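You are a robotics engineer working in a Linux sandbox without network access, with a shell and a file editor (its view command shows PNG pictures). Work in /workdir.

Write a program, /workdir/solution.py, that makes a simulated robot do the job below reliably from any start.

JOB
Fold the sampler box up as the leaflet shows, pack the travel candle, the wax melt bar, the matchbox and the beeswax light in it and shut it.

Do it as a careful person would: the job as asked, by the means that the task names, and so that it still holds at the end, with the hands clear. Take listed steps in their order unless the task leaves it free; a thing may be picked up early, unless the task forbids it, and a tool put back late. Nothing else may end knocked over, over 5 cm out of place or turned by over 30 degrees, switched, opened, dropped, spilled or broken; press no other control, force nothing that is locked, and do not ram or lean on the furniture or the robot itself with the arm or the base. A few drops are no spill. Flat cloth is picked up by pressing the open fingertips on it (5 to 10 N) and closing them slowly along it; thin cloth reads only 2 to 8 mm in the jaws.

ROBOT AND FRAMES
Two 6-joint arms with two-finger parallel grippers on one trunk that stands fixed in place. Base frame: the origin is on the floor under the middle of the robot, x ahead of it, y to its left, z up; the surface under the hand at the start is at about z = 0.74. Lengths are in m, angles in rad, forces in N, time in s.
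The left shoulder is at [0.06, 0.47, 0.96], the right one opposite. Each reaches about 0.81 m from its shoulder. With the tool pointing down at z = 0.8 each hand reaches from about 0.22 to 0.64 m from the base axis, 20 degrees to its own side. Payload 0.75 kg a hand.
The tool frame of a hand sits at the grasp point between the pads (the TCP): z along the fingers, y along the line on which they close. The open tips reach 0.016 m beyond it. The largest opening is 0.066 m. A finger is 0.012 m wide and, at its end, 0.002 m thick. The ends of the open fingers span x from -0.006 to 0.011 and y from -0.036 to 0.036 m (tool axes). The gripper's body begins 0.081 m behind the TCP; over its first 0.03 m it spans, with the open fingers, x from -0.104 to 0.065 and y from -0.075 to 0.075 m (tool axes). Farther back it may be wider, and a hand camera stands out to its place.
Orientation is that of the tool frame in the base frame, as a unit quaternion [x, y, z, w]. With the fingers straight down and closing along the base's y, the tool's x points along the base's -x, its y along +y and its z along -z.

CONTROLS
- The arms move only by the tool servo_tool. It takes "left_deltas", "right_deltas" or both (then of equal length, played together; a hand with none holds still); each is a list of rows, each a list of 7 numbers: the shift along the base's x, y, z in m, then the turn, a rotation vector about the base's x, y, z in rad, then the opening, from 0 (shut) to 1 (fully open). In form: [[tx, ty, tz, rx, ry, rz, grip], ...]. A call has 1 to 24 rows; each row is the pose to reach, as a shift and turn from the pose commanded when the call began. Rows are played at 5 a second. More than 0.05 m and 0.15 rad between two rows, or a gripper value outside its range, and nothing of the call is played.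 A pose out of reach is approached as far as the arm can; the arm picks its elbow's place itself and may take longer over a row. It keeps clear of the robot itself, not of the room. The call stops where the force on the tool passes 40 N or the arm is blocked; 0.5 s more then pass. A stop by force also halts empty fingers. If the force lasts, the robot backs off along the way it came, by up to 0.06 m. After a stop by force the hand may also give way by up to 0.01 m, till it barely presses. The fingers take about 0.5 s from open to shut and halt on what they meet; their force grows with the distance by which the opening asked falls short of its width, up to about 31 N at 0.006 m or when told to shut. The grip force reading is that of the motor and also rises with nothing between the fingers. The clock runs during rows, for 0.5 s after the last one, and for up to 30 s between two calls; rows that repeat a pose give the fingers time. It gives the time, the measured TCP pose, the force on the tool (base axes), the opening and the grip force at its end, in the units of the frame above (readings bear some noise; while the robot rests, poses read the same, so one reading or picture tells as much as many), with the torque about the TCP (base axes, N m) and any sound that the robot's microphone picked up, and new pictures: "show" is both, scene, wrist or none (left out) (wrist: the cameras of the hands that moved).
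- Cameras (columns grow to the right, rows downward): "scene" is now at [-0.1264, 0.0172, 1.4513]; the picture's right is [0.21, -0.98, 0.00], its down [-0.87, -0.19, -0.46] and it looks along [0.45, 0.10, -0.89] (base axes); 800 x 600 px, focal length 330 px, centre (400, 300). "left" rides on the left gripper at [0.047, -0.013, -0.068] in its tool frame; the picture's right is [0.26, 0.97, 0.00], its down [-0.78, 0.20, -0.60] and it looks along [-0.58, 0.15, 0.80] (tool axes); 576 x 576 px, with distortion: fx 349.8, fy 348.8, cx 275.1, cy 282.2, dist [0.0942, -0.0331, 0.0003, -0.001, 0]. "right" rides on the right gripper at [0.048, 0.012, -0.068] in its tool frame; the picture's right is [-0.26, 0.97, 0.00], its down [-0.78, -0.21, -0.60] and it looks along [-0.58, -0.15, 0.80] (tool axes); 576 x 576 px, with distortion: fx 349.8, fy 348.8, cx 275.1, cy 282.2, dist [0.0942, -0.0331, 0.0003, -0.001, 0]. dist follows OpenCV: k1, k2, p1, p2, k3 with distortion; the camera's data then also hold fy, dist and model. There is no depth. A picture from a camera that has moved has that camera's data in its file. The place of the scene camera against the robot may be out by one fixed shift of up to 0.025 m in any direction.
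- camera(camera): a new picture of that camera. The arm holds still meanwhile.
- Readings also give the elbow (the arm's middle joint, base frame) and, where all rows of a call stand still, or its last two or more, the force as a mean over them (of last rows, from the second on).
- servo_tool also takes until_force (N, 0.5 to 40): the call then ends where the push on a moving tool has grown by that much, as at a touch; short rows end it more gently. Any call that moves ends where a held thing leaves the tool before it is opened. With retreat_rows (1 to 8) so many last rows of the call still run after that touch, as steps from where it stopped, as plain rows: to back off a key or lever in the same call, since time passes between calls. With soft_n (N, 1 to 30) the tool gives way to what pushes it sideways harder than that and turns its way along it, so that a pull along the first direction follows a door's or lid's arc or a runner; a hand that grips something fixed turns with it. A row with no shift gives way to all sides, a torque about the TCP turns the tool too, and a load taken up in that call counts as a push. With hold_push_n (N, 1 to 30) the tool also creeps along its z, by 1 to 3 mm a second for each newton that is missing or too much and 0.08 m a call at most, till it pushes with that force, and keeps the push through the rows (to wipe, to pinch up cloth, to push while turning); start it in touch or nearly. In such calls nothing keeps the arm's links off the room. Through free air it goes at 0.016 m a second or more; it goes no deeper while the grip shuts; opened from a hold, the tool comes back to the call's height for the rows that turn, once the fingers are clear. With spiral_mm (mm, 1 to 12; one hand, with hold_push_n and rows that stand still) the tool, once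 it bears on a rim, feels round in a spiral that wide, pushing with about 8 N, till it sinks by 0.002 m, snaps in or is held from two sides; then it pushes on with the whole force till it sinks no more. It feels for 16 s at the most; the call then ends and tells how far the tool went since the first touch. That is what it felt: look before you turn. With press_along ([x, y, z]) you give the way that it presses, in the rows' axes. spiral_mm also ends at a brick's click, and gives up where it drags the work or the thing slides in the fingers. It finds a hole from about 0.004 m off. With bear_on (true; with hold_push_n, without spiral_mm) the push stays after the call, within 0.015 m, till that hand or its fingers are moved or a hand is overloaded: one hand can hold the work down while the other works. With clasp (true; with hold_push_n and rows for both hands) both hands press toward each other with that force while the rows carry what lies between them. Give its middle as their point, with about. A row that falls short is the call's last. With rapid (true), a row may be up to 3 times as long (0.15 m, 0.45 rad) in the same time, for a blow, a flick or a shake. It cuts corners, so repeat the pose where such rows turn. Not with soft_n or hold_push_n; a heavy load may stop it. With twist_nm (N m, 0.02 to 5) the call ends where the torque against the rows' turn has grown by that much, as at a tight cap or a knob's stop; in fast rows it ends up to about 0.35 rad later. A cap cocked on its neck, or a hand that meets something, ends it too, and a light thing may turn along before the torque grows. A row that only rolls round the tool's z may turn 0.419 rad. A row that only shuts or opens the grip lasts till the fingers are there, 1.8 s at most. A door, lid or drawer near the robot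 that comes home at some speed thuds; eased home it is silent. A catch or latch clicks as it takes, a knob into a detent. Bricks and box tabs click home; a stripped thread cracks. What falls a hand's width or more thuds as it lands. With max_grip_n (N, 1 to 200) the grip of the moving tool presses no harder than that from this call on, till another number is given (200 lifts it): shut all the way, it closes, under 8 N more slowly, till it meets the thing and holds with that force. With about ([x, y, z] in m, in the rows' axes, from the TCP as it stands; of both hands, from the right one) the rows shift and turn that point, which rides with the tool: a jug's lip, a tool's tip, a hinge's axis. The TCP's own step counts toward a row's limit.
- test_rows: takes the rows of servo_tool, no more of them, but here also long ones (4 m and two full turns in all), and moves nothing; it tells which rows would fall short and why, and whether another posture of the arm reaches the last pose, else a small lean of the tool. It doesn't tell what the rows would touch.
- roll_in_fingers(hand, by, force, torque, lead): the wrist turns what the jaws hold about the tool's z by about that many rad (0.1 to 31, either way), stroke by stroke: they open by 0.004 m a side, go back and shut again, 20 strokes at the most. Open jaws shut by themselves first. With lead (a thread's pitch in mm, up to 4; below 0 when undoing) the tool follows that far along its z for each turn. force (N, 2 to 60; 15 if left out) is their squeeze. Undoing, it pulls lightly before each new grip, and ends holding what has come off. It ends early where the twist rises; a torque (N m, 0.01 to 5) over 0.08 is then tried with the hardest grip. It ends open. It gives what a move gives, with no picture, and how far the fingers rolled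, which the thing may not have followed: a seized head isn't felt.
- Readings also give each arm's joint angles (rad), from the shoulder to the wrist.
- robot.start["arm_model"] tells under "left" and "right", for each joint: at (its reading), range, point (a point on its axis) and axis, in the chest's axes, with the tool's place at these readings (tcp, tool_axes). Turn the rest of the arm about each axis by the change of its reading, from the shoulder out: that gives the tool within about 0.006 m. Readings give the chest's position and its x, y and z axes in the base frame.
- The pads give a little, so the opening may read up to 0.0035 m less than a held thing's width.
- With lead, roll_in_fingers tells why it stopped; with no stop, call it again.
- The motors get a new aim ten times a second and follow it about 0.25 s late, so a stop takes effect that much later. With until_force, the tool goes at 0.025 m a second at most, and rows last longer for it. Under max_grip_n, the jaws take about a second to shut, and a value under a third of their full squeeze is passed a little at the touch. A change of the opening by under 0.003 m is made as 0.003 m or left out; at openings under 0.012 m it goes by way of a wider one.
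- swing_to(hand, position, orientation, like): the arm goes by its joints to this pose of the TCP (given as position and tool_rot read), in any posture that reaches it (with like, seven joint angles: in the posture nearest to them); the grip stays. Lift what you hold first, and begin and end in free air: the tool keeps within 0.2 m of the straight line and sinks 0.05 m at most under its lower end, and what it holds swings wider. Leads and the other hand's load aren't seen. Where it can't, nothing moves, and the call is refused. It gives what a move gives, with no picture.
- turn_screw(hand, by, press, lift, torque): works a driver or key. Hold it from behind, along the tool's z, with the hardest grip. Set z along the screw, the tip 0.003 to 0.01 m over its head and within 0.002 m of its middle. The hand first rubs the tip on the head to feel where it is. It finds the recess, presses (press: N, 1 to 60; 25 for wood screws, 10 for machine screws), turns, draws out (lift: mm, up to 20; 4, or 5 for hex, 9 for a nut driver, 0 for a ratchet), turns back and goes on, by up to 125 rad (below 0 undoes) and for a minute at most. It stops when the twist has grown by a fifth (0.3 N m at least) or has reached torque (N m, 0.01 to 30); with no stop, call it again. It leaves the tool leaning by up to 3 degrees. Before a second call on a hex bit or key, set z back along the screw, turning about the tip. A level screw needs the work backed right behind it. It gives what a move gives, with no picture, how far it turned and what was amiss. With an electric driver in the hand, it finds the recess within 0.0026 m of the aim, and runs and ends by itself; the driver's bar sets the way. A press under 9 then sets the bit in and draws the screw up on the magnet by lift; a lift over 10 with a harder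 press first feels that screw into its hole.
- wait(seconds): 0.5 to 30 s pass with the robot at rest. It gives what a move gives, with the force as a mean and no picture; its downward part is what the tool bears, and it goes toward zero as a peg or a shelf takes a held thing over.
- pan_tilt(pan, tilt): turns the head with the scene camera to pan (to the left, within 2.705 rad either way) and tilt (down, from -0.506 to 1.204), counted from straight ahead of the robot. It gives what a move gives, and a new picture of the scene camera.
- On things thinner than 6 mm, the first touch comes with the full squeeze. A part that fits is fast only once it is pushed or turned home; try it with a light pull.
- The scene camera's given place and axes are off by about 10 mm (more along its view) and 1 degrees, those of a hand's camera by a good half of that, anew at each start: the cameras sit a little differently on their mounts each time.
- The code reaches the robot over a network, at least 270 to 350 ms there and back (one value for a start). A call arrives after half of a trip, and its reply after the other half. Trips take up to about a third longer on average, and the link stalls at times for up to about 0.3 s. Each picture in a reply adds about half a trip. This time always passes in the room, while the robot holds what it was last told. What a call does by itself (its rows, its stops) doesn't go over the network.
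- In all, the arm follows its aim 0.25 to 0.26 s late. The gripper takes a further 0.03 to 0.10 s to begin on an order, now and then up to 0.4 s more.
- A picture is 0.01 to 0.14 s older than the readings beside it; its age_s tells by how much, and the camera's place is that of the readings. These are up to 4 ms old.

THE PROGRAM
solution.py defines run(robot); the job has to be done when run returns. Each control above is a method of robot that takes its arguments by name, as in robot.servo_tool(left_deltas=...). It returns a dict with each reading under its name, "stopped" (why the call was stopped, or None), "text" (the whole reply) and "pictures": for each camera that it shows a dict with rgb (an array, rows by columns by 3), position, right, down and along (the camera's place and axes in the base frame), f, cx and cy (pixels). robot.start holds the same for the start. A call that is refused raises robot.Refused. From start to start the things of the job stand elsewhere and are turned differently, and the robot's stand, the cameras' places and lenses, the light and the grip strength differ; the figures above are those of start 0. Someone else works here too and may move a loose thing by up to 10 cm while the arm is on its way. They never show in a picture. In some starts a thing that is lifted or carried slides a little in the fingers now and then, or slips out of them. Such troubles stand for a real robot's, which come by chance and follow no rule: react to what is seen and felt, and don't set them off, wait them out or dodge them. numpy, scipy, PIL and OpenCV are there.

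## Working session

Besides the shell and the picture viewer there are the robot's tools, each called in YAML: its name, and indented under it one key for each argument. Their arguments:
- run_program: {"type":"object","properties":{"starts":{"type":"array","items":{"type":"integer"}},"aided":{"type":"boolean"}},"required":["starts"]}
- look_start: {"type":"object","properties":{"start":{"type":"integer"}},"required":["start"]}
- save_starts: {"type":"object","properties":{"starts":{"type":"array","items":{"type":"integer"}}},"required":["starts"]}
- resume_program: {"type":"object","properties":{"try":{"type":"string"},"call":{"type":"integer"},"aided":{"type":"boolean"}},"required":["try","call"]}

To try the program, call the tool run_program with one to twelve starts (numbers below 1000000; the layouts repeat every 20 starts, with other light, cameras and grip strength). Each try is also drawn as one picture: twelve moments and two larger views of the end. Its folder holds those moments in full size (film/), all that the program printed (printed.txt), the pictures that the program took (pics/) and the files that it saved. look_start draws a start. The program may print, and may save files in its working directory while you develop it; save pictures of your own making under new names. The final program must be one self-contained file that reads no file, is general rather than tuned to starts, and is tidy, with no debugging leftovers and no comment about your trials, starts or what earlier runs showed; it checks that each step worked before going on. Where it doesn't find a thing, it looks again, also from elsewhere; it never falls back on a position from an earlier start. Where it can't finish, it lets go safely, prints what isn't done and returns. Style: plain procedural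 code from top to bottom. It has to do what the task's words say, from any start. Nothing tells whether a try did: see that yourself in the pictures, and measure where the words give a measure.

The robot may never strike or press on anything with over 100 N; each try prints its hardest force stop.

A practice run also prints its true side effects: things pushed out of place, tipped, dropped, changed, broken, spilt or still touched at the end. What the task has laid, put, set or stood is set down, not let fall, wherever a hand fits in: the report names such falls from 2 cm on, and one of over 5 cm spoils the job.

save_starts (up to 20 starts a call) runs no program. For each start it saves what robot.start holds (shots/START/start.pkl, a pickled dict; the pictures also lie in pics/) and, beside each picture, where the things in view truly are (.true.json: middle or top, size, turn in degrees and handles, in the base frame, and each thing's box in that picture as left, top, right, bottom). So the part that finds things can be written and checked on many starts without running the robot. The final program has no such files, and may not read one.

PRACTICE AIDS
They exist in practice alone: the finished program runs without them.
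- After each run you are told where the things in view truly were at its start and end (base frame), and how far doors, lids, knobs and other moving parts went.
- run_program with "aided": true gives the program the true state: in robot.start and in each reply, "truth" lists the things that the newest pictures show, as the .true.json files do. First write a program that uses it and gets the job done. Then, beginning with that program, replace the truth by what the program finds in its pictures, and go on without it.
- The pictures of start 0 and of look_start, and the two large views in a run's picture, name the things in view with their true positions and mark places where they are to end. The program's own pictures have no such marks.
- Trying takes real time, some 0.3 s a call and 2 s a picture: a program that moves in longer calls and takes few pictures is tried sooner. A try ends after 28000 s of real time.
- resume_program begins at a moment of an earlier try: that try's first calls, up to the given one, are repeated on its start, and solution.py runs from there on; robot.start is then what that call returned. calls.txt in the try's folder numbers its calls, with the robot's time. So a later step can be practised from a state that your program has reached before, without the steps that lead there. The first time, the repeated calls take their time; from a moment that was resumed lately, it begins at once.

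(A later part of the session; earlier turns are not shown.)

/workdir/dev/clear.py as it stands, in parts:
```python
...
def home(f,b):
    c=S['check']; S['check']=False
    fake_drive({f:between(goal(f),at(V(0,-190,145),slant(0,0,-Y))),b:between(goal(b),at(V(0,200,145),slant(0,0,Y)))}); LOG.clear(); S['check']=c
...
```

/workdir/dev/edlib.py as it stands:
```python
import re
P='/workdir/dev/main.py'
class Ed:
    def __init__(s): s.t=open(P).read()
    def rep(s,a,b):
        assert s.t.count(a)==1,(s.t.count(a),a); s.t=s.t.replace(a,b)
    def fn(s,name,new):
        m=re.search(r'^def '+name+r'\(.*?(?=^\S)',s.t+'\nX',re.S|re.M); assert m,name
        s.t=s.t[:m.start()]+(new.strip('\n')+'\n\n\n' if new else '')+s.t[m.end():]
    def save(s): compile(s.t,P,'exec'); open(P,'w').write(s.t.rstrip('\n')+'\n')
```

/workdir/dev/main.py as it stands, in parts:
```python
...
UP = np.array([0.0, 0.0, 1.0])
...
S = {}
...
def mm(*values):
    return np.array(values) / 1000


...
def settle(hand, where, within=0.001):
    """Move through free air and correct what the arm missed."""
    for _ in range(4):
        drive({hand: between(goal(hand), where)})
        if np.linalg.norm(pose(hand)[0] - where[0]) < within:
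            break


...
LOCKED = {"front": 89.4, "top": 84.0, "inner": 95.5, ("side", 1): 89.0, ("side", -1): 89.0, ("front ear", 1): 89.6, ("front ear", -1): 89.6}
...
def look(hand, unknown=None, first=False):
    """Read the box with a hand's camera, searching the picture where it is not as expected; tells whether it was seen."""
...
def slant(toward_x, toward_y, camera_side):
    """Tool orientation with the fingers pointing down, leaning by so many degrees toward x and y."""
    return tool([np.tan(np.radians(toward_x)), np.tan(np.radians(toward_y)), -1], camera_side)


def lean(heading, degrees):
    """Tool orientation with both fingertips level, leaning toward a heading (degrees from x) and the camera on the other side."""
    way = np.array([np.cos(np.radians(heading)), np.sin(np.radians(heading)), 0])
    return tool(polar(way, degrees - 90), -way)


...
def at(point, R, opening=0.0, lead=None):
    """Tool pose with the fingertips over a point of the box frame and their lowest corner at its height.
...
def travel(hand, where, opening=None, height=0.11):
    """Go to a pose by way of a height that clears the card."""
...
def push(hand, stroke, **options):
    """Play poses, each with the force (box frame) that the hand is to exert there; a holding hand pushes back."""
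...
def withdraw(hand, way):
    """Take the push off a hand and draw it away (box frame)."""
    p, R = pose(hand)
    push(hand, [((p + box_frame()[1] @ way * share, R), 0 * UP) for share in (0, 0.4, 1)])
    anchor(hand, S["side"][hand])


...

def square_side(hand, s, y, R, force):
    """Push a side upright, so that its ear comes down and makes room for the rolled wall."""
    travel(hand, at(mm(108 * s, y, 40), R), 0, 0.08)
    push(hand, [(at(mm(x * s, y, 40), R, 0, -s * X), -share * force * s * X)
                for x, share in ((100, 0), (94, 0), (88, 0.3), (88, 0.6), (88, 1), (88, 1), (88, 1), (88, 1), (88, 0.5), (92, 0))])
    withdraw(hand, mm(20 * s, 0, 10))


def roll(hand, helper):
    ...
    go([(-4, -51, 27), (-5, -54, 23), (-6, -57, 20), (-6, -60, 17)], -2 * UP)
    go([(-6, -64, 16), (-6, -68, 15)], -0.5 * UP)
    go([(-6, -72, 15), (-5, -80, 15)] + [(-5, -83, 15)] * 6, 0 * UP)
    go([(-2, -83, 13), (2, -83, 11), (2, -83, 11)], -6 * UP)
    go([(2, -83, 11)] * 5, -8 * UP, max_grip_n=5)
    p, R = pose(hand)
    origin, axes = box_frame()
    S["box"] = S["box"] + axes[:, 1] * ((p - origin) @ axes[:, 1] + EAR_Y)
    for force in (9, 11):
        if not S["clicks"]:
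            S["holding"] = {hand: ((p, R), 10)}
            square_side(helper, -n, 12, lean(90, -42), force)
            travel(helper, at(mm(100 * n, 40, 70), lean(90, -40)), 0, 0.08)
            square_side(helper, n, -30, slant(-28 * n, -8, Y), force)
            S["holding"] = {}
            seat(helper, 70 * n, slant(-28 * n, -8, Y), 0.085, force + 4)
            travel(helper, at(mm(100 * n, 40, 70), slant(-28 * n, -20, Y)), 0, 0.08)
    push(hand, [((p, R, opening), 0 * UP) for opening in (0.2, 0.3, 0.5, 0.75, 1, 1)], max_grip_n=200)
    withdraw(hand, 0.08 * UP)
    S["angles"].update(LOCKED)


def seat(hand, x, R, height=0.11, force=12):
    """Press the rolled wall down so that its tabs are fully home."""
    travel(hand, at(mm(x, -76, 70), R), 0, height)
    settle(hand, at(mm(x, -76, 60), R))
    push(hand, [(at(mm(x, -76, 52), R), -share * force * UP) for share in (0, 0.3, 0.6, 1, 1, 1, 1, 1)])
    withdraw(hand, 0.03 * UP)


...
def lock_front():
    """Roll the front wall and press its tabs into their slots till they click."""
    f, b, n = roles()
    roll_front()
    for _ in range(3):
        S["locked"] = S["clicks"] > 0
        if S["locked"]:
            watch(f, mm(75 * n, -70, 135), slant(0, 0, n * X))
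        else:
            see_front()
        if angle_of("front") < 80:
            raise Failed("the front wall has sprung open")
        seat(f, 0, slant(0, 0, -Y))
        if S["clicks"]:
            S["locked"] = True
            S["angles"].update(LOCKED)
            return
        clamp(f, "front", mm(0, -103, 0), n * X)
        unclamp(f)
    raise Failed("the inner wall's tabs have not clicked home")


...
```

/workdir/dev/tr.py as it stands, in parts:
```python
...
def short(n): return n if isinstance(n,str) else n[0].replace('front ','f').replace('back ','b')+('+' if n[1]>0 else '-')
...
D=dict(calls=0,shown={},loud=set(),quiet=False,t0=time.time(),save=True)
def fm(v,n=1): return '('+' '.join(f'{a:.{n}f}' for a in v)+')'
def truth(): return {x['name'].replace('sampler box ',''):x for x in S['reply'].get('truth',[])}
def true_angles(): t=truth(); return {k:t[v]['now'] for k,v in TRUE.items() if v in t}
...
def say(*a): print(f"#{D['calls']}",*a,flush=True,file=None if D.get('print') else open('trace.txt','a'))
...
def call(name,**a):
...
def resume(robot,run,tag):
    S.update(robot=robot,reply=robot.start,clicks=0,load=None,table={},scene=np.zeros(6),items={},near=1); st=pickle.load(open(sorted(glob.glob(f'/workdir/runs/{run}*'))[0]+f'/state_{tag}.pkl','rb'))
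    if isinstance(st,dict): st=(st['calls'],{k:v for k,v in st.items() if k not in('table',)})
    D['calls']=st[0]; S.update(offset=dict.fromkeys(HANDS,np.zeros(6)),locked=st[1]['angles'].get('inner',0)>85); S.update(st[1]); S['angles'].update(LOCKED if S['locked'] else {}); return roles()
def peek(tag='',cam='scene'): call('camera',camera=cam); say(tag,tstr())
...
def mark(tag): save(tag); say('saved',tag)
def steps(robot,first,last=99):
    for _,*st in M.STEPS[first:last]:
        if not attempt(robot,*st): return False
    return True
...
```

```bash
cd /workdir; sed -n 1,330p dev/main.py; cat dev/tr.py
```

```text
import re
from itertools import product

import numpy as np
import cv2
from scipy.optimize import least_squares
from scipy.spatial.transform import Rotation

HANDS = ("left", "right")
TABLE = 0.74
OPENING = 0.0659
DOWN = np.diag([-1.0, 1.0, -1.0])
UP = np.array([0.0, 0.0, 1.0])
JOINTS = [0, 1, 3, 4, 5, 6]
STIFFNESS = np.array([80.0, 220.0, 220.0, 15.0, 80.0, 12.0])
S = {}


class Failed(Exception):
    """A step could not be done."""


# ---------------------------------------------------------------- geometry

def unit(v):
    v = np.asarray(v, float)
    return v / np.linalg.norm(v, axis=-1, keepdims=True)


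def mm(*values):
    return np.array(values) / 1000


def rot(vector):
    return cv2.Rodrigues(np.asarray(vector, float))[0]


def rotvec(R):
    return Rotation.from_matrix(R).as_rotvec()


def turn(axis, degrees):
    return rot(unit(axis) * np.radians(degrees))


def wrap(angle, period=2 * np.pi):
    return (angle + period / 2) % period - period / 2


def bearing(way):
    return np.arctan2(way[1], way[0])


def tool(along, x_hint):
    """Tool orientation with the fingers pointing along a direction."""
    z = unit(along)
    x = unit(np.asarray(x_hint, float) - z * (z @ x_hint))
    return np.c_[x, np.cross(z, x), z]


# ---------------------------------------------------------------- arms

def shoulder(hand):
    return S["arm"][hand]["point"][0]


def forward(hand, q):
    """Tool position and axes, joint points and joint axes for six joint angles."""
    m = S["arm"][hand]
    R, t, points, axes = np.eye(3), np.zeros(3), [], []
    for point, axis, angle in zip(m["point"], m["axis"], q - m["at"]):
        points.append(R @ point + t)
        axes.append(R @ axis)
        step = rot(axis * angle)
        t = t + R @ (point - step @ point)
        R = R @ step
    return R @ m["tcp"] + t, R @ m["axes"], np.array(points), np.array(axes)


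def inverse(hand, q, p, R):
    """Joint angles near q for a tool pose, and how far they fall short."""
    low, high = S["arm"][hand]["range"].T
    for _ in range(40):
        p1, R1, points, axes = forward(hand, q)
        error = np.r_[p - p1, 0.2 * cv2.Rodrigues(R @ R1.T)[0].ravel()]
        if np.linalg.norm(error) < 5e-5:
            break
        jac = np.vstack([np.cross(axes, p1 - points).T, 0.2 * axes.T])
        step = jac.T @ np.linalg.solve(jac @ jac.T + 1e-5 * np.eye(6), error)
        q = np.clip(q + step * min(1.0, 0.25 / (np.abs(step).max() + 1e-12)), low, high)
    return q, np.linalg.norm(error)


def joint_lead(hand, q, side):
    """How far each joint's command has to lead it against friction and sag."""
    p, _, points, axes = forward(hand, q)
    lever = 0.4 * (points[1] + points[2]) + 0.35 * (points[2] + points[4]) + 0.45 * (points[4] + p) - 2.4 * points[1]
    load = 9.81 * axes[1] @ np.cross(UP, lever)
    lead = side * np.array([0.003, 0.0085 + 0.0016 * abs(load), 0.009, 0.0032, 0.0055, 0.0033])
    lead[1] -= 0.0034 * load
    return lead


def joints(hand):
    """Measured joint angles, refined by the finer pose reading."""
    q = np.array(S["reply"][hand + "_joint angles"])[JOINTS]
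    R = Rotation.from_quat(S["reply"][hand + "_tool_rot"]).as_matrix()
    return inverse(hand, q, np.array(S["reply"][hand + "_position"]), R)[0]


def true_pose(hand, q):
    """The tool's pose for some joint readings, set right by what the hand's camera has shown."""
    p, R = forward(hand, q + S["offset"][hand])[:2]
    return p + S["shift"][hand], S["twist"][hand] @ R


def pose(hand):
    """Where the tool is."""
    return true_pose(hand, joints(hand))


def goal(hand):
    """Where the tool was last sent."""
    return true_pose(hand, S["goal"][hand])


def solve(hand, q, p, R):
    q, short = inverse(hand, q + S["offset"][hand], p - S["shift"][hand], S["twist"][hand].T @ R)
    return q - S["offset"][hand], short


def pushing(hand, where, force, torque=np.zeros(3)):
    """Where to send the tool so that, held up at a pose, its fingertips push with a force and a torque."""
    q = solve(hand, S["goal"][hand], *where[:2])[0]
    p, R, points, axes = forward(hand, q)
    return true_pose(hand, q + (np.cross(axes, p + 0.016 * R[:, 2] - points) @ force + axes @ torque) / STIFFNESS) + where[2:]


def call(name, **arguments):
    S["reply"] = {**S["reply"], **getattr(S["robot"], name)(**arguments)}
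    S["clicks"] += S["reply"]["text"].count("click")
    return S["reply"]


def begin(robot):
    start = robot.start
    S.update(robot=robot, reply=start, clicks=0, arm={}, offset={}, shift={}, twist={}, goal={}, command={}, side={}, grip={},
             mount={}, given={}, holding={}, load=None, locked=False, table={}, scene=np.zeros(6), items={}, angles={}, box=np.zeros(3))
    chest = np.array(start["chest position"])
    for hand in HANDS:
        m = start["arm_model"][hand]
        S["arm"][hand] = dict(point=np.array(m["point"])[JOINTS] + chest, axis=unit(np.array(m["axis"])[JOINTS]),
                              at=np.array(m["at"])[JOINTS], range=np.array(m["range"])[JOINTS] + [0.04, -0.04],
                              tcp=np.array(m["tcp"]) + chest, axes=Rotation.from_matrix(np.array(m["tool_axes"]).T).as_matrix())
        S["offset"][hand], S["shift"][hand], S["twist"][hand] = np.zeros(6), np.zeros(3), np.eye(3)
        S["grip"][hand] = min(1.0, start[hand + "_width"] / OPENING)
        anchor(hand, np.zeros(6))
        picture, (p, R) = start["pictures"][hand], pose(hand)
        S["given"][hand] = ((picture["position"] - p) @ R, R.T @ camera_axes(picture))


def camera_axes(picture):
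    return Rotation.from_matrix(np.c_[picture["right"], picture["down"], picture["along"]]).as_matrix()


def anchor(hand, side):
    """Take the measured posture as the one that the present command stands for."""
    S["side"][hand] = side
    S["goal"][hand] = q = joints(hand)
    S["command"][hand] = q + joint_lead(hand, q, side)


def between(a, b, step=0.03):
    """Poses on the straight way from a to b, without a."""
    shift, vector = b[0] - a[0], rotvec(b[1] @ a[1].T)
    n = int(max(np.linalg.norm(shift) / step, np.linalg.norm(vector) / min(0.12, 8 * step))) + 1
    return [(a[0] + shift * k / n, rot(vector * k / n) @ a[1]) for k in range(1, n + 1)]


def plan(hand, path):
    """Joint commands for a path, each joint led by its friction in the way that it is about to go."""
    q = held = S["goal"][hand]
    side, grip, steps = S["side"][hand], S["grip"][hand], []
    for point in path:
        target, short = solve(hand, q, point[0], point[1])
        if short > 0.002:
            raise Failed(f"the {hand} hand cannot reach {np.round(point[0], 3)}")
        moving = ((np.abs(target - held) > 0.0012) | ((target - held) * side > 0)) & (hand not in S["holding"])
        side, held = np.where(moving, np.sign(target - held), side), np.where(moving, target, held)
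        if not steps:
            steps.append((q + joint_lead(hand, q, side), q, side, grip))
        q, grip = target, point[2] if len(point) > 2 else grip
        steps.append((q + joint_lead(hand, q, side), q, side, grip))
    return steps


def bridge(last, aims):
    """Rows, short enough for the controls, that lead from one set of joint commands to the next."""
    n = 1
    for hand, aim in aims.items():
        (p0, R0), (p1, R1) = forward(hand, last[hand][0])[:2], forward(hand, aim[0])[:2]
        n = max(n, 1 + int(max(np.linalg.norm(p1 - p0) / 0.046, np.linalg.norm(rotvec(R1 @ R0.T)) / 0.138,
                               np.abs(aim[0] - last[hand][0]).max() / 0.25)))
    return [{hand: (*[a + (b - a) * k for a, b in zip(last[hand][:2], aim)], *aim[2:]) for hand, aim in aims.items()}
            for k in np.arange(1, n + 1) / n]


def schedule(paths):
    """Rows in which the hands pass the points of their paths together."""
    plans = {hand: plan(hand, path) for hand, path in paths.items()}
    last, rows = {hand: (S["command"][hand], S["goal"][hand]) for hand in plans}, []
    for index in range(max(len(steps) for steps in plans.values())):
        aims = {hand: steps[min(index, len(steps) - 1)] for hand, steps in plans.items()}
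        rows, last = rows + bridge(last, aims), aims
    return rows


def drive(paths, touch=False, **options):
    """Play a path for one hand or both; with touch the arms may be left pressing on something.

    Card that slides from between the fingers does not end a path with touch; any other stop is a failure."""
    rows = schedule(paths)
    while rows:
        part, arguments = rows[:24], dict(options)
        for hand in paths:
            p0, R0 = forward(hand, S["command"][hand])[:2]
            deltas = arguments[hand + "_deltas"] = []
            for row in part:
                S["command"][hand], S["goal"][hand], S["side"][hand], S["grip"][hand] = row[hand]
                p, R = forward(hand, S["command"][hand])[:2]
                deltas.append([float(v) for v in (*(p - p0), *rotvec(R @ R0.T), S["grip"][hand])])
        stopped = call("servo_tool", **arguments)["stopped"]
        if not stopped:
            rows = rows[24:]
            continue
        for hand in HANDS:
            anchor(hand, np.zeros(6))
        row = re.search(r"row (\d+).*held thing", stopped)
        if not (touch and row):
            raise Failed(f"the move was stopped: {stopped}")
        rows = rows[min(int(row[1]), len(part)) - 1:]
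        rows = bridge({hand: (S["command"][hand], S["goal"][hand]) for hand in paths}, rows[0]) + rows[1:]
    if not touch:
        for hand in paths:
            anchor(hand, S["side"][hand])


def settle(hand, where, within=0.001):
    """Move through free air and correct what the arm missed."""
    for _ in range(4):
        drive({hand: between(goal(hand), where)})
        if np.linalg.norm(pose(hand)[0] - where[0]) < within:
            break


def shut_fingers(hand, force):
    drive({hand: [goal(hand) + (0,)] * 5}, touch=True, max_grip_n=force)


# ---------------------------------------------------------------- cameras

def project(view, points):
    """Pixels of points, for a view with its position p and axes R."""
    local = (np.asarray(points, float) - view["p"]) @ view["R"]
    depth = np.maximum(local[..., 2], 1e-3)
    x, y = local[..., 0] / depth, local[..., 1] / depth
    k1, k2, p1, p2, k3 = view["dist"]
    r2 = np.minimum(x * x + y * y, 1.8)
    gain = 1 + r2 * (k1 + r2 * (k2 + r2 * k3))
    x, y = x * gain + 2 * p1 * x * y + p2 * (r2 + 2 * x * x), y * gain + p1 * (r2 + 2 * y * y) + 2 * p2 * x * y
    return np.stack([x, y], -1) * view["focal"] + view["centre"]


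def make_view(picture):
    rgb = cv2.GaussianBlur(picture["rgb"].astype(np.float32), (0, 0), 0.7)
    return dict(rgb=picture["rgb"], light=np.log(rgb.mean(2) + 12), grey=rgb.mean(2),
                p=np.array(picture["position"], float), R=camera_axes(picture),
                focal=np.array([picture["f"], picture.get("fy", picture["f"])]), centre=np.array([picture["cx"], picture["cy"]]),
                dist=np.array(picture.get("dist", np.zeros(5)), float))


def sample(image, pixels, outside=0.0):
    if not pixels.size:
        return np.zeros(pixels.shape[:-1])
    grid = pixels.reshape(-1, *pixels.shape[-2:]).astype(np.float32)
    return cv2.remap(image, grid, None, cv2.INTER_LINEAR, borderValue=outside).reshape(pixels.shape[:-1])


def normals(view, points, along, outward):
    """Pixels of edge points and the edges' outward normals in the picture."""
    pixels = project(view, points)
    tangent = project(view, points + 5e-4 * along) - pixels
    normal = unit(np.c_[tangent[:, 1], -tangent[:, 0]] + 1e-9)
    away = project(view, points + 5e-4 * outward) - pixels
    return pixels, normal * np.where((normal * away).sum(1) < 0, -1.0, 1.0)[:, None]


def peak(score, offsets, reach):
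    """Offset and height of each row's best peak, nearer ones preferred."""
    rows = np.arange(len(score))
    best = np.clip((score * np.exp(-(offsets / (1.3 * reach)) ** 2)).argmax(1), 2, len(offsets) - 3)
    height = score[rows, best]
    weight = np.stack([np.maximum(score[rows, best + k] - 0.5 * height, 0) for k in range(-2, 3)], 1) + 1e-9
    return offsets[best] + 0.5 * (weight @ np.arange(-2, 3)) / weight.sum(1), height


def finger_outline(width):
    """Points, directions and outward hints along the silhouette of both fingertips, in tool axes."""
    rows = []
    for sign in (1, -1):
        y = width * 500
        for a, b, n in (([7.9, y + 2.1, 16], [13.2, y + 11.95, -9], 14), ([7.9, y, 16], [-2, y, 16], 7),
                        ([-2, y, 16], [-10.3, y + 2.1, -9], 14)):
            a, b = np.array(a) * [1, sign, 1], np.array(b) * [1, sign, 1]
            for point in np.linspace(a, b, n + 2)[1:-1]:
                rows.append(np.r_[point / 1000, unit(b - a), unit(point - [3, sign * (y + 3), 4])])
    rows = np.array(rows)
    return rows[:, :3], rows[:, 3:6], rows[:, 6:]


def fit_mount(view, width):
    """The camera's place on the hand, from the fingertips in its picture (view in tool axes)."""
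    points, along, outward = finger_outline(width)

    def moved(x):
        return dict(view, p=view["p"] + x[3:], R=rot(x[:3]) @ view["R"])

    def contrast(pixels, normal, gap):
        inner, outer = sample(view["light"], pixels - gap * normal), sample(view["light"], pixels + gap * normal)
        return np.clip(outer - inner, -0.2, 0.6) * (inner < np.log(110))
"""dev only: tracing wrappers round main.py"""
import sys,os,glob,pickle,time,traceback
import main as M
from main import *
def short(n): return n if isinstance(n,str) else n[0].replace('front ','f').replace('back ','b')+('+' if n[1]>0 else '-')
TRUE={'front':'front wall','top':'wall top','inner':'inner wall','back':'back wall','lid':'lid','flap':'lid flap'}
for s,w in ((1,'right'),(-1,'left')):
    TRUE.update({('side',s):w+' side',('front ear',s):w+' front ear',('back ear',s):w+' back ear',('wing',s):w+' lid wing'})
D=dict(calls=0,shown={},loud=set(),quiet=False,t0=time.time(),save=True)
def fm(v,n=1): return '('+' '.join(f'{a:.{n}f}' for a in v)+')'
def truth(): return {x['name'].replace('sampler box ',''):x for x in S['reply'].get('truth',[])}
def true_angles(): t=truth(); return {k:t[v]['now'] for k,v in TRUE.items() if v in t}
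def true_box(): t=truth().get('sampler box'); return t and np.r_[t['centre'][:2],np.radians(t['yaw'])]
def tstr():
    t=truth()
    if not t: return ''
    A=true_angles(); s=' '.join(f'{short(k)}={v:.0f}' for k,v in A.items() if abs(D['shown'].get(k,0)-v)>1.5); D['shown'].update({k:v for k,v in A.items() if abs(D['shown'].get(k,0)-v)>1.5})
    b=t.get('sampler box')
    if b:
        now=np.r_[np.array(b['centre'])*1000-[0,0,741],b['yaw']]
        if np.abs(wrap(now-D.get('box',0),360)).max()>2 or b['tilt']: s+=f" box={fm(now,0)}"+(f" tilt={b['tilt']}" if b['tilt'] else ''); D['box']=now
    return s and 'T:'+s
def inbox(p): o,B=box_frame(); return fm((p-o)@B*1000,0)
def say(*a): print(f"#{D['calls']}",*a,flush=True,file=None if D.get('print') else open('trace.txt','a'))
M.print=lambda *a:(print(*a),say(*a))
def caller(k=2): f=sys._getframe(k); return f.f_code.co_name
O={k:getattr(M,k) for k in('call','read_box','best_fit','push','find_item','find_box','attempt','fit_mount','shut_fingers','calibrate')}
def call(name,**a):
    r=O['call'](name,**a); D['calls']+=1
    for l in r['text'].split('\n'):
        if 'heard' in l: say(l[:60])
    if name=='servo_tool':
        for h in HANDS:
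            F=np.array(r[h+'_contact_force']); m=np.linalg.norm(F); D.setdefault('log',[]).append((D['calls'],h,S['command'][h],joints(h),F,np.array(r[h+'_moment']),S['side'][h],S['goal'][h]))
            if m>D.get('force',30):
                f=sys._getframe(1)
                while f.f_back and f.f_code.co_name in('drive','push','settle','travel','shut_fingers'): f=f.f_back
                say('F',h[0],f'{m:.0f}',fm(F,0),f'{f.f_code.co_name}:{f.f_lineno}',*([fm((pose(h)[0]-S['holding'][h][0][0])*1000),fm(S['side'][h],0)] if h in S['holding'] else []))
    if r.get('stopped') and name=='servo_tool': say('STOP',r['stopped'][:70])
    return r
def best_fit(*a):
    r=O['best_fit'](*a); D.setdefault('fits',[]).extend([r]*(len(a)<5)); return r
def draw(view,x,angles,tag):
    im=(255*(view['rgb'][:,:,::-1]/255.)**0.8).astype(np.uint8).copy()
    cv2.drawContours(im,cv2.findContours(view['arm'].astype(np.uint8),cv2.RETR_LIST,cv2.CHAIN_APPROX_NONE)[0],-1,(255,0,255),1)
    e=visible_edges(corrected(view,x),angles)
    for u,c in zip(e['pixel'],e['crease']): cv2.circle(im,tuple(u.round().astype(int)),1,(255,128,0) if c else (0,200,0),-1)
    cv2.imwrite(f"fit{tag}.jpg",im)
def read_box(hand,view,unknown=None,first=False):
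    box,A=S['box'].copy(),dict(S['angles']); t0=time.time(); D['fits']=[]; ok=O['read_box'](hand,view,unknown,first); x,angles,counts,_=max(D['fits'],key=merit); names=list(unknown or {}); TA=true_angles()
    if not D['quiet'] or not ok or names:
        say(f"look {hand[0]} {share_found(counts):.2f}"+('' if ok else ' FAILED'),f"r={fm(np.degrees(x[:3]),0)} d={fm(x[3:6]*1000,0)}",
          ' '.join(f"{short(k)}={angles.get(k,0):.0f}"+(f"/{TA[k]:.0f}" if k in TA else '')+(f"[{counts[family([k]),0].sum():.0f}]" if counts[family([k]),0].sum()<20 else '') for k in names),
          (D['shown'].update({k:TA[k] for k in names if k in TA}) or tstr()),f'{time.time()-t0:.0f}s'*(time.time()-t0>12),*[f'!{short(k)}={angles.get(k,0):.0f}/{v:.0f}' for k,v in TA.items() if k not in names and abs(angles.get(k,0)-v)>5])
    save(D['calls'])
    new=S['box']; S['box']=box; tag=f"{D['calls']:04d}{hand[0]}"; draw(view,x,angles,tag); S['box']=new
    keep={k:v for k,v in view.items() if k in('rgb','p','R','focal','centre','dist','tcp')}; keep['arm']=view['arm'].astype(np.uint8); keep['table']=S['table'].get(hand)
    os.makedirs('views',exist_ok=True); pickle.dump((keep,A,box,names,TA,true_box(),unknown),open(f"views/{tag}.pkl",'wb'))
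    return ok
def rep(h,tag=''):
    r=S['reply']; p,R=pose(h)
    say(tag,h[0],f"tip={inbox(p+R@[0.003,0,0.016])} miss={fm((p-goal(h)[0])@box_frame()[1]*1000,0)} F={fm(np.array(r[h+'_contact_force'])@box_frame()[1],0)} w={r[h+'_width']*1000:.0f}",tstr())
def push(hand,stroke,**o):
    who=caller()
    if who not in D['loud']: return O['push'](hand,stroke,**o)
    n=D.get('chunk',99)
    for k in range(0,len(stroke),n):
        O['push'](hand,stroke[k:k+n],**o); r=S['reply']; O['call']('camera',camera=D.get('camera',hand)); D['calls']+=1; rep(hand,who)
def find_item(view,name,guess,reach):
    p=O['find_item'](view,name,guess,reach); t=truth().get(name); e=''
    if t and p is not None: e='err '+fm((p[:2]-t['centre'][:2])*1000,0)+f" {np.degrees(wrap(p[2]-np.radians(t['yaw']),np.radians(ITEMS[name]['period']))):.0f}"
    if p is None or not D['quiet']: say('spy',name.split()[-1],p is not None and fm(p[:2]*1000,0),e)
    return p
def find_box(view,*a):
    p,s=O['find_box'](view,*a); say(f'find_box {s:.2f}',fm(p*[1000,1000,57.3],0),tstr()); return p,s
def fit_mount(*a):
    r=O['fit_mount'](*a); say(f'mount {r[1]:.2f}'); return r
def calibrate(sights):
    O['calibrate'](sights); h=sights[-1][0]; o,B=box_frame(); tb=true_box()
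    say('cal',h[0],fm(np.degrees(S['offset'][h])),'res',*[fm((true_pose(k,q)[0]-o-B@p)*1000,0) for k,q,p,R in sights if k==h and len(sights)%6==0],tb is not None and fm(np.r_[(S['box']-tb)[:2]*1000,np.degrees(wrap(S['box'][2]-tb[2]))]))
def save(tag):
    pickle.dump((D['calls'],{k:(v.astype(np.float16) if k in('room','busy') else v) for k,v in S.items() if k not in('robot','reply')}),open(f"state_{tag}.pkl",'wb'))
def attempt(robot,step,*a):
    save(D['calls']); say('==',step.__name__,*a,f"t={S['reply']['time']:.0f} real={time.time()-D['t0']:.0f}"); return O['attempt'](robot,step,*a)
for k in O: setattr(M,k,globals().get(k) if k!='shut_fingers' else O[k])
def resume(robot,run,tag):
    S.update(robot=robot,reply=robot.start,clicks=0,load=None,table={},scene=np.zeros(6),items={},near=1); st=pickle.load(open(sorted(glob.glob(f'/workdir/runs/{run}*'))[0]+f'/state_{tag}.pkl','rb'))
    if isinstance(st,dict): st=(st['calls'],{k:v for k,v in st.items() if k not in('table',)})
    D['calls']=st[0]; S.update(offset=dict.fromkeys(HANDS,np.zeros(6)),locked=st[1]['angles'].get('inner',0)>85); S.update(st[1]); S['angles'].update(LOCKED if S['locked'] else {}); return roles()
def peek(tag='',cam='scene'): call('camera',camera=cam); say(tag,tstr())
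def sync(): call('camera',camera='scene'); S['angles'].update(true_angles())
def mark(tag): save(tag); say('saved',tag)
def steps(robot,first,last=99):
    for _,*st in M.STEPS[first:last]:
        if not attempt(robot,*st): return False
    return True
def guarded(fn):
    def run(robot):
        try: fn(robot)
        except Exception as e: print('ERR',repr(e),[f'{t.name}:{t.lineno}' for t in traceback.extract_tb(e.__traceback__)][1:7])
        mark('z'); pickle.dump(D.get('log'),open('log.pkl','wb'))
    return run
```

```bash
cd /workdir/dev; cp main.py main_v6.py; python - <<'E'
from edlib import *
e=Ed()
e.rep('''    for force in (9, 11):
        if not S["clicks"]:
            S["holding"] = {hand: ((p, R), 10)}
            square_side(helper, -n, 12, lean(90, -42), force)
            travel(helper, at(mm(100 * n, 40, 70), lean(90, -40)), 0, 0.08)
            square_side(helper, n, -30, slant(-28 * n, -8, Y), force)
            S["holding"] = {}
            seat(helper, 70 * n, slant(-28 * n, -8, Y), 0.085, force + 4)
            travel(helper, at(mm(100 * n, 40, 70), slant(-28 * n, -20, Y)), 0, 0.08)
''','''    if not S["clicks"]:
        S["holding"], inward = {hand: ((p, R), 10)}, slant(-28 * n, -8, Y)
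        square_side(helper, -n, 12, lean(90, -42))
        travel(helper, at(mm(100 * n, 40, 70), lean(90, -40)), 0, 0.08)
        square_side(helper, n, -30, inward)
        S["holding"] = {}
        S["angles"].update(LOCKED, top=65.0, inner=115.0)
        travel(helper, at(mm(85 * n, -30, 85), inward), 0, 0.08)
        look(helper)
        seat(helper, mm(68 * n, -77, 0), inward, 0.085, 13)
        travel(helper, at(mm(100 * n, 40, 70), slant(-28 * n, -20, Y)), 0, 0.08)
''')
e.rep('def square_side(hand, s, y, R, force):','def square_side(hand, s, y, R):')
e.rep('-share * force * s * X)','-share * 9 * s * X)')
e.fn('seat','''def seat(hand, point, R, height=0.11, force=12):
    """Press the rolled wall down so that its tabs are fully home."""
    travel(hand, at(point + 0.07 * UP, R), 0, height)
    settle(hand, at(point + 0.06 * UP, R))
    push(hand, [(at(point + 0.052 * UP, R), -share * force * UP) for share in (0, 0.3, 0.6, 1, 1, 1, 1, 1)])
    withdraw(hand, 0.03 * UP)
''')
e.rep('seat(f, 0, slant(0, 0, -Y))','seat(f, mm(0, -76, 0), slant(0, 0, -Y))')
e.save()
E
grep -n "^LOCKED" -A3 main.py; sed -n '/^def read_box/,/^def calibrate/p' main.py; cat /workdir/runs/107*/trace.txt | tail -32
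```

```text
497:LOCKED = {"front": 89.4, "top": 84.0, "inner": 95.5, ("side", 1): 89.0, ("side", -1): 89.0, ("front ear", 1): 89.6, ("front ear", -1): 89.6}
498-
499-
500-def make_edges():
def read_box(hand, view, unknown=None, first=False):
    """Correct the box's place and angles and the hand's pose from a view; tells whether it shows them well enough.

    Unknown gives the range to search for hinges that may stand anywhere; the others that have been bent are roughly known."""
    unknown = unknown or {}
    bent = [name for name, angle in S["angles"].items() if abs(angle) > 3 and not (S["locked"] and name in LOCKED)]
    loose = {name: 8.0 if name in unknown else 1.5 for name in NAMES if name in unknown or name in bent}
    fits = [best_fit(view, S["angles"], loose, first)]
    if unknown and share_found(fits[0][2]) < 0.96:
        x, angles = best_fit(view, S["angles"], loose, first, np.setdiff1d(range(len(NAMES)), family(unknown)))[:2]
        for guess in (corrected(view, x), view):
            fits.append(best_fit(view, scan_angles(guess, angles, unknown), loose, first))
            if share_found(max(fits, key=merit)[2]) > 0.88:
                break
    x, angles, counts, _ = max(fits, key=merit)
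    if share_found(counts) < (0.8 if first else 0.6) or any(counts[family([name]), 0].sum() < 8 for name in unknown):
        return False
    twist, move_by = x[:3] * [1, 1, 0], x[3:6] * UP
    S["box"] = np.r_[view["tcp"][:2] + rot(-x[2] * UP)[:2, :2] @ (S["box"][:2] - view["tcp"][:2] - x[3:5]), S["box"][2] - x[2]]
    S["angles"], S["shift"][hand], S["twist"][hand] = angles, S["shift"][hand] + move_by, rot(twist) @ S["twist"][hand]
    return True


# ---------------------------------------------------------------- finding things

def ring(corners, radius):
    angles = 2 * np.pi * (np.arange(corners) + 0.5) / corners
    return radius * np.c_[np.cos(angles), np.sin(angles)]


# Shape is the part that shows the colour; grips are the ways to close the fingers, as turn from its x axis and width.
ITEMS = {
    "wax melt bar": dict(shape=prism(ring(4, 2 ** 0.5) * [0.0375, 0.021], 0, 0.019), radius=0.043, period=180, grips=[(90, 0.042)]),
    "matchbox": dict(shape=prism(ring(4, 2 ** 0.5) * [0.0265, 0.018], 0, 0.017), radius=0.032, period=180, grips=[(90, 0.036), (0, 0.053)]),
    "travel candle": dict(shape=prism(ring(16, 0.0235), 0.021, 0.021), radius=0.027, period=1, grips=[(a, 0.054) for a in range(0, 180, 15)]),
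    "beeswax light": dict(shape=prism(ring(6, 0.023), 0, 0.018), radius=0.023, period=60, grips=[(a, 0.040) for a in (0, 60, 120)]),
}


def shadow(view, parts, place):
    """Where convex parts, standing at a place (x, y, turn), hide the table's plane from a camera."""
    outlines = []
    for part in parts:
        points = part @ rot(place[2] * UP).T + [*place[:2], TABLE] - view["p"]
        outlines.append((view["p"] + points * ((TABLE - view["p"][2]) / np.minimum(points[:, 2:], -0.02)))[:, :2])
    return outlines


def paint(outlines, centre, half, step):
    image = np.zeros((2 * half + 1,) * 2, np.uint8)
    for outline in outlines:
        corners = np.round(16 * ((outline - centre[:2]) / step + half)).astype(np.int32)[:, ::-1]
        cv2.fillConvexPoly(image, cv2.convexHull(np.ascontiguousarray(corners)), 1, shift=4)
    return image


def locate(view, name, parts, guess, reach, turns, step):
    """The place near a guess at which a shape matches a colour best, and how well (1 at most)."""
    size = int(max(np.abs(outline - guess[:2]).max() for a in turns for outline in shadow(view, parts, guess + a * UP)) / step) + 7
    margin = int(reach / step)
    flat, best = flatten(view, likeness(view, name), guess, size + margin, step), (-1.0, guess)
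    for angle in turns:
        inside = paint(shadow(view, parts, guess + angle * UP), guess, size, step)
        border = cv2.dilate(inside, np.ones((3, 3)), iterations=5) - inside
        votes = cv2.matchTemplate(flat, (0.6 * inside / inside.sum() - 0.4 * border / border.sum()).astype(np.float32), cv2.TM_CCORR)
        at = np.unravel_index(votes.argmax(), votes.shape)
        best = max(best, (votes[at], guess + np.r_[(np.array(at) - margin) * step, angle]), key=lambda entry: entry[0])
    return best[1], best[0]


def find_item(view, name, guess, reach):
    """An item's place and turn in a picture, or None."""
    item = ITEMS[name]
    place = locate(view, name, [item["shape"]], guess, reach, np.radians(np.arange(0, item["period"], 30)), 0.003)[0]
    for turns in (np.arange(0, item["period"], 12), np.arange(-9, 10, 3) if item["period"] > 1 else [0]):
        place, score = locate(view, name, [item["shape"]], place, 0.012, np.radians(turns), 0.0012)
    return place if score > 0.5 else None


def box_parts():
    """The panels as they are folded, in the box frame."""
    origin, axes = box_frame()
    return [(corners - origin) @ axes for corners in panel_corners(S["angles"])]


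def find_box(view, guess, reach, turn_by):
    """The box's place and turn in a picture, and how well it matches."""
    parts = box_parts()
    place = locate(view, "box", parts, guess, reach, np.radians(np.arange(-turn_by, turn_by + 1, 4)), 0.006)[0]
    return locate(view, "box", parts, place, 0.02, np.radians(np.arange(-3, 3.1, 1)), 0.0025)


def look(hand, unknown=None, first=False):
    """Read the box with a hand's camera, searching the picture where it is not as expected; tells whether it was seen."""
    view, before = hand_view(hand), S["box"]
    if read_box(hand, view, unknown, first):
        return True
    S["box"] = find_box(view, before, 0.12, 16)[0]
    if read_box(hand, view, unknown, first):
        return True
    S["box"] = before
    return False


def calibrate(sights):
#262 == lock_front t=580 real=2
#275 look r 0.87 r=(-0 1 -0) d=(1 -1 -0) front=0/0 top=0/-0 inner=0 front=0.1 top=-0.2 side+=84.0 side-=85.1 box=(411 19 0 0) 
#282 look r 0.87 r=(-0 -0 0) d=(1 -1 1) front=0/-0 top=2/6 inner=3/-0 front=-0.0 top=5.7 inner=-0.2 side+=84.0 side-=85.1 box=(411 21 0 0) 
#292 look r 0.89 r=(-0 0 0) d=(-0 -1 2) front=26/28 top=13/9 inner=1/2 front=27.7 top=8.9 inner=2.5 side+=84.0 side-=83.2 box=(411 21 0 0) 
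#299 look r 0.91 r=(-1 -0 0) d=(-1 2 -0) front=48/48 top=22/23 inner=50/49 front=48.2 top=23.3 inner=49.1 side+=84.1 side-=84.6 box=(410 21 0 0) 
#308 STOP stopped in row 1 (right hand): the held thing left the tool; the comma
#309 STOP stopped in row 3 (right hand): the held thing left the tool; the comma
#316 square_side l tip=(90 10 45) miss=(30 20 9) F=(16 5 9) w=0 front=90.5 top=60.6 inner=118.8 side+=91.7 side-=87.9 box=(409 12 0 1)
#318 square_side l tip=(96 9 44) miss=(2 1 1) F=(-8 5 1) w=0 front=90.5 top=60.6 inner=118.8 side+=91.8 side-=88.0 box=(408 12 0 1)
#324 square_side l tip=(-85 -36 46) miss=(-32 -14 -4) F=(-20 8 -6) w=0 front=90.5 top=60.5 inner=118.8 side+=91.3 side-=91.9 box=(414 13 4 -1)
#326 square_side l tip=(-87 -35 43) miss=(7 0 2) F=(9 -9 -4) w=0 front=90.5 top=60.4 inner=119.1 side+=91.3 side-=91.8 box=(412 13 1 0)
#333 STOP stopped in row 8 (right hand): the held thing left the tool; the comma
#335 seat l tip=(-79 -69 43) miss=(5 -5 21) F=(-4 9 19) w=0 front=90.5 top=59.4 inner=119.2 side+=91.1 side-=91.8 box=(411 -3 1 14)
#341 square_side l tip=(64 -4 33) miss=(13 10 -2) F=(14 -3 6) w=0 front=90.5 top=57.7 inner=119.7 side+=88.5 side-=87.8 box=(373 3 1 0)
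#343 square_side l tip=(96 9 42) miss=(2 1 -1) F=(-8 5 2) w=0 front=90.5 top=57.7 inner=119.6 side+=88.4 side-=87.8 box=(372 5 0 0)
#349 square_side l tip=(-42 -19 56) miss=(1 -1 3) F=(-0 1 -4) w=0 front=90.5 top=58.5 inner=119.7 side+=88.2 side-=87.9 box=(351 26 1 -3)
#351 square_side l tip=(-93 -34 43) miss=(1 1 1) F=(3 -7 -3) w=0 front=90.5 top=58.7 inner=119.5 side+=88.2 side-=87.9 box=(355 23 0 -3)
#359 seat l tip=(-76 -78 50) miss=(9 -15 33) F=(6 -12 22) w=0 front=90.5 top=58.9 inner=119.4 side+=88.1 side-=87.9 box=(358 22 0 -3)
#366 look r 0.95 r=(-0 -0 1) d=(41 -9 0) front=47/52 top=36/34 inner=74/70 front=51.9 top=34.1 inner=70.5 side+=84.0 side-=84.8 box=(364 21 1 -1)  !fear-=90/83
#366 lock front: the box has moved
#367  front=51.9 top=34.1 inner=70.5 side+=84.0 side-=84.8 box=(364 21 1 -1)
#367 saved z
```

```bash
cd /workdir; cat > solution.py <<'E'
import sys; sys.path.insert(0,'/workdir/dev')
from tr import *
import tr
old=tr.tstr
def tstr():
    A=true_angles(); b=truth().get('sampler box')
    return ' '.join(f'{short(k)}={A[k]:.1f}' for k in ('front','top','inner',('side',1),('side',-1)) if k in A)+(f" box={fm(np.r_[np.array(b['centre'])*1000-[0,0,741],b['yaw']],0)}" if b else '')
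tr.tstr=tstr
oseat=M.seat
def seat(hand,point,R,height=0.11,force=12):
    def show(tag):
        t=S['reply']['text']; call('camera',camera=hand); rep(hand,tag); rep('right','   f'); 
    mark('seat'); show('before')
    travel(hand, at(point + 0.07 * UP, R), 0, height); show('travel')
    settle(hand, at(point + 0.06 * UP, R)); show('settle')
    for shares in ((0,0.3),(0.3,0.6,0.6),(0.6,1,1,1)):
        M.push(hand, [(at(point + 0.052 * UP, R), -share * force * UP) for share in shares]); say(S['reply']['text'][:150].replace('\n',' ')); show('push')
    withdraw(hand, 0.03 * UP)
M.seat=seat
@guarded
def run(robot):
    f,b,n=resume(robot,'097_start12','262'); D.update(force=34,camera='scene',quiet=False); M.TRIES=1
    print(steps(robot,8,9)); peek(); print(true_angles())
E
```

```text
(no output)
```

resume_program:
  try: "097_start12"
  call: 262
  aided: true

```text
start 12: the program ran to its end; ended at 736 s after 61 calls; force stops 0; side effects: sampler is still touched; sampler front is still touched; sampler inner is still touched; sampler left side is still touched; picture: runs/108_start12/film.png
truly, at the start (base frame, m): sampler box middle [0.407, 0.041, 0.741], turned -4.0 degrees; travel candle middle [0.35, -0.4, 0.75], turned -133.0 degrees; sampler box inside top [0.407, 0.042, 0.743], turned -4.0 degrees; wax melt bar middle [0.498, -0.362, 0.749], turned 61.0 degrees; matchbox middle [0.311, -0.269, 0.748], turned -139.0 degrees; beeswax light middle [0.536, 0.482, 0.749], turned 92.0 degrees; sampler box left side middle [0.296, 0.049, 0.741], turned to 0.0 degrees (shut 90.0, open 0.0); sampler box left back ear middle [0.304, 0.154, 0.741], turned to 0.0 degrees (shut 90.0, open 0.0); sampler box back wall middle [0.415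, 0.147, 0.741], turned to -0.0 degrees (shut 90.0, open 0.0); sampler box left front ear middle [0.289, -0.059, 0.741], turned to -0.0 degrees (shut 90.0, open 0.0); sampler box front wall middle [0.399, -0.065, 0.741], turned to -0.0 degrees (shut 90.0, open 0.0); sampler box left lid wing middle [0.321, 0.258, 0.741], turned to 0.0 degrees (shut 90.0, open 0.0); sampler box lid middle [0.422, 0.247, 0.741], turned to 0.0 degrees (shut 90.0, open 0.0); sampler box right side middle [0.518, 0.033, 0.741], turned to 0.0 degrees (shut 90.0, open 0.0); sampler box right back ear middle [0.525, 0.138, 0.741], turned to 0.0 degrees (shut 90.0, open 0.0); sampler box wall top middle [0.397, -0.093, 0.741], turned to -0.0 degrees (shut 90.0, open 0.0)
truly, at the end (base frame, m): sampler box middle [0.404, 0.025, 0.747], turned -3.0 degrees; travel candle middle [0.35, -0.4, 0.75], turned -133.0 degrees; sampler box inside top [0.404, 0.027, 0.749], turned -3.0 degrees; wax melt bar middle [0.498, -0.362, 0.749], turned 61.0 degrees; matchbox middle [0.434, -0.45, 0.748], turned -177.0 degrees; sampler box front wall middle [0.4, -0.057, 0.767], turned to 90.5 degrees (shut 90.0, open 0.0); sampler box inner wall middle [0.401, -0.051, 0.771], turned to 118.7 degrees (shut 90.0, open 0.0); sampler box wall top middle [0.401, -0.056, 0.793], turned to 60.8 degrees (shut 90.0, open 0.0); sampler box left side middle [0.317, 0.028, 0.772], turned to 88.1 degrees (shut 90.0, open 0.0); sampler box left front ear middle [0.342, -0.051, 0.768], turned to 90.0 degrees (shut 90.0, open 0.0); sampler box right side middle [0.49, 0.02, 0.771], turned to 91.7 degrees (shut 90.0, open 0.0); sampler box right back ear middle [0.466, 0.101, 0.775], turned to 86.2 degrees (shut 90.0, open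 0.0); sampler box back wall middle [0.409, 0.131, 0.752], turned to -1.4 degrees (shut 90.0, open 0.0); sampler box left lid wing middle [0.313, 0.24, 0.756], turned to 0.3 degrees (shut 90.0, open 0.0); sampler box lid middle [0.414, 0.232, 0.755], turned to -0.4 degrees (shut 90.0, open 0.0); sampler box right lid wing middle [0.515, 0.231, 0.755], turned to 0.4 degrees (shut 90.0, open 0.0)
truly, parts that move: sampler box left side turns from 90 (shut) to 0 (open) degrees: 0 at the start, 0 to 91.3 on the way, 88.1 at the end; sampler box left back ear turns from 90 (shut) to 0 (open) degrees: 0 at the start, 0 to 80.7 on the way, 80 at the end; sampler box back wall turns from 90 (shut) to 0 (open) degrees: -0 at the start, -1.4 to 0.4 on the way, -1.4 at the end; sampler box left front ear turns from 90 (shut) to 0 (open) degrees: -0 at the start, -0 to 94.2 on the way, 90 at the end; sampler box front wall turns from 90 (shut) to 0 (open) degrees: -0 at the start, -0.1 to 90.9 on the way, 90.5 at the end; sampler box left lid wing turns from 90 (shut) to 0 (open) degrees: 0 at the start, 0 to 0.3 on the way, 0.3 at the end; sampler box lid turns from 90 (shut) to 0 (open) degrees: 0 at the start, -0.5 to 0 on the way, -0.4 at the end; sampler box right side turns from 90 (shut) to 0 (open) degrees: 0 at the start, 0 to 91.8 on the way, 91.7 at the end
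lock front: the move was stopped: stopped in row 3 (left hand): the arm was blocked; the commanded pose is now the measured one
False
{'front': 90.5, 'top': 60.8, 'inner': 118.7, 'back': -1.4, 'lid': -0.4, ('side', 1): 91.7, ('front ear', 1): 90.0, ('back ear', 1): 86.2, ('side', -1): 88.0, ('front ear', -1): 90.0, ('wing', -1): 0.3}
```

```bash
cd /workdir; cat runs/108*/trace.txt
```

```text
#262 == lock_front t=580 real=2
#264 look l 0.98 r=(0 -0 0) d=(0 1 1)  top=-0.2 inner=0.3 side+=84.1 side-=85.1 box=(412 18 1 0) 
#268 look l 0.99 r=(0 -0 -0) d=(-1 -0 -0)  front=-0.1 inner=0.3 side+=84.1 side-=85.1 box=(412 18 1 0) 
#273 look r 0.89 r=(-0 1 -0) d=(2 -2 -0) front=1/0 top=0/-0 inner=0/0 front=0.2 top=-0.2 inner=0.3 side+=84.0 side-=85.1 box=(411 19 0 0) 
#283 look r 0.88 r=(-0 -0 0) d=(1 -1 1) front=0/0 top=2/6 inner=4/0 front=0.0 top=5.8 inner=0.3 side+=84.0 side-=85.1 box=(410 21 0 0) 
#293 look r 0.87 r=(-0 -0 0) d=(0 -1 2) front=27/27 top=0/9 inner=14/3 front=26.9 top=9.3 inner=3.0 side+=84.0 side-=83.2 box=(410 21 0 0) 
#300 look r 0.91 r=(-1 -0 0) d=(-0 1 -1) front=46/48 top=35/28 inner=38/44 front=47.9 top=28.0 inner=43.7 side+=84.1 side-=85.1 box=(410 21 0 0) 
#308 STOP stopped in row 5 (right hand): the held thing left the tool; the comma
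#322 STOP stopped in row 3 (left hand): the arm was blocked; the commanded pose 
#322 lock front: the move was stopped: stopped in row 3 (left hand): the arm was blocked; the commanded pose is now the measured one
#323  front=90.5 top=60.8 inner=118.7 side+=91.7 side-=88.0 box=(404 25 6 -3)
#323 saved z
```

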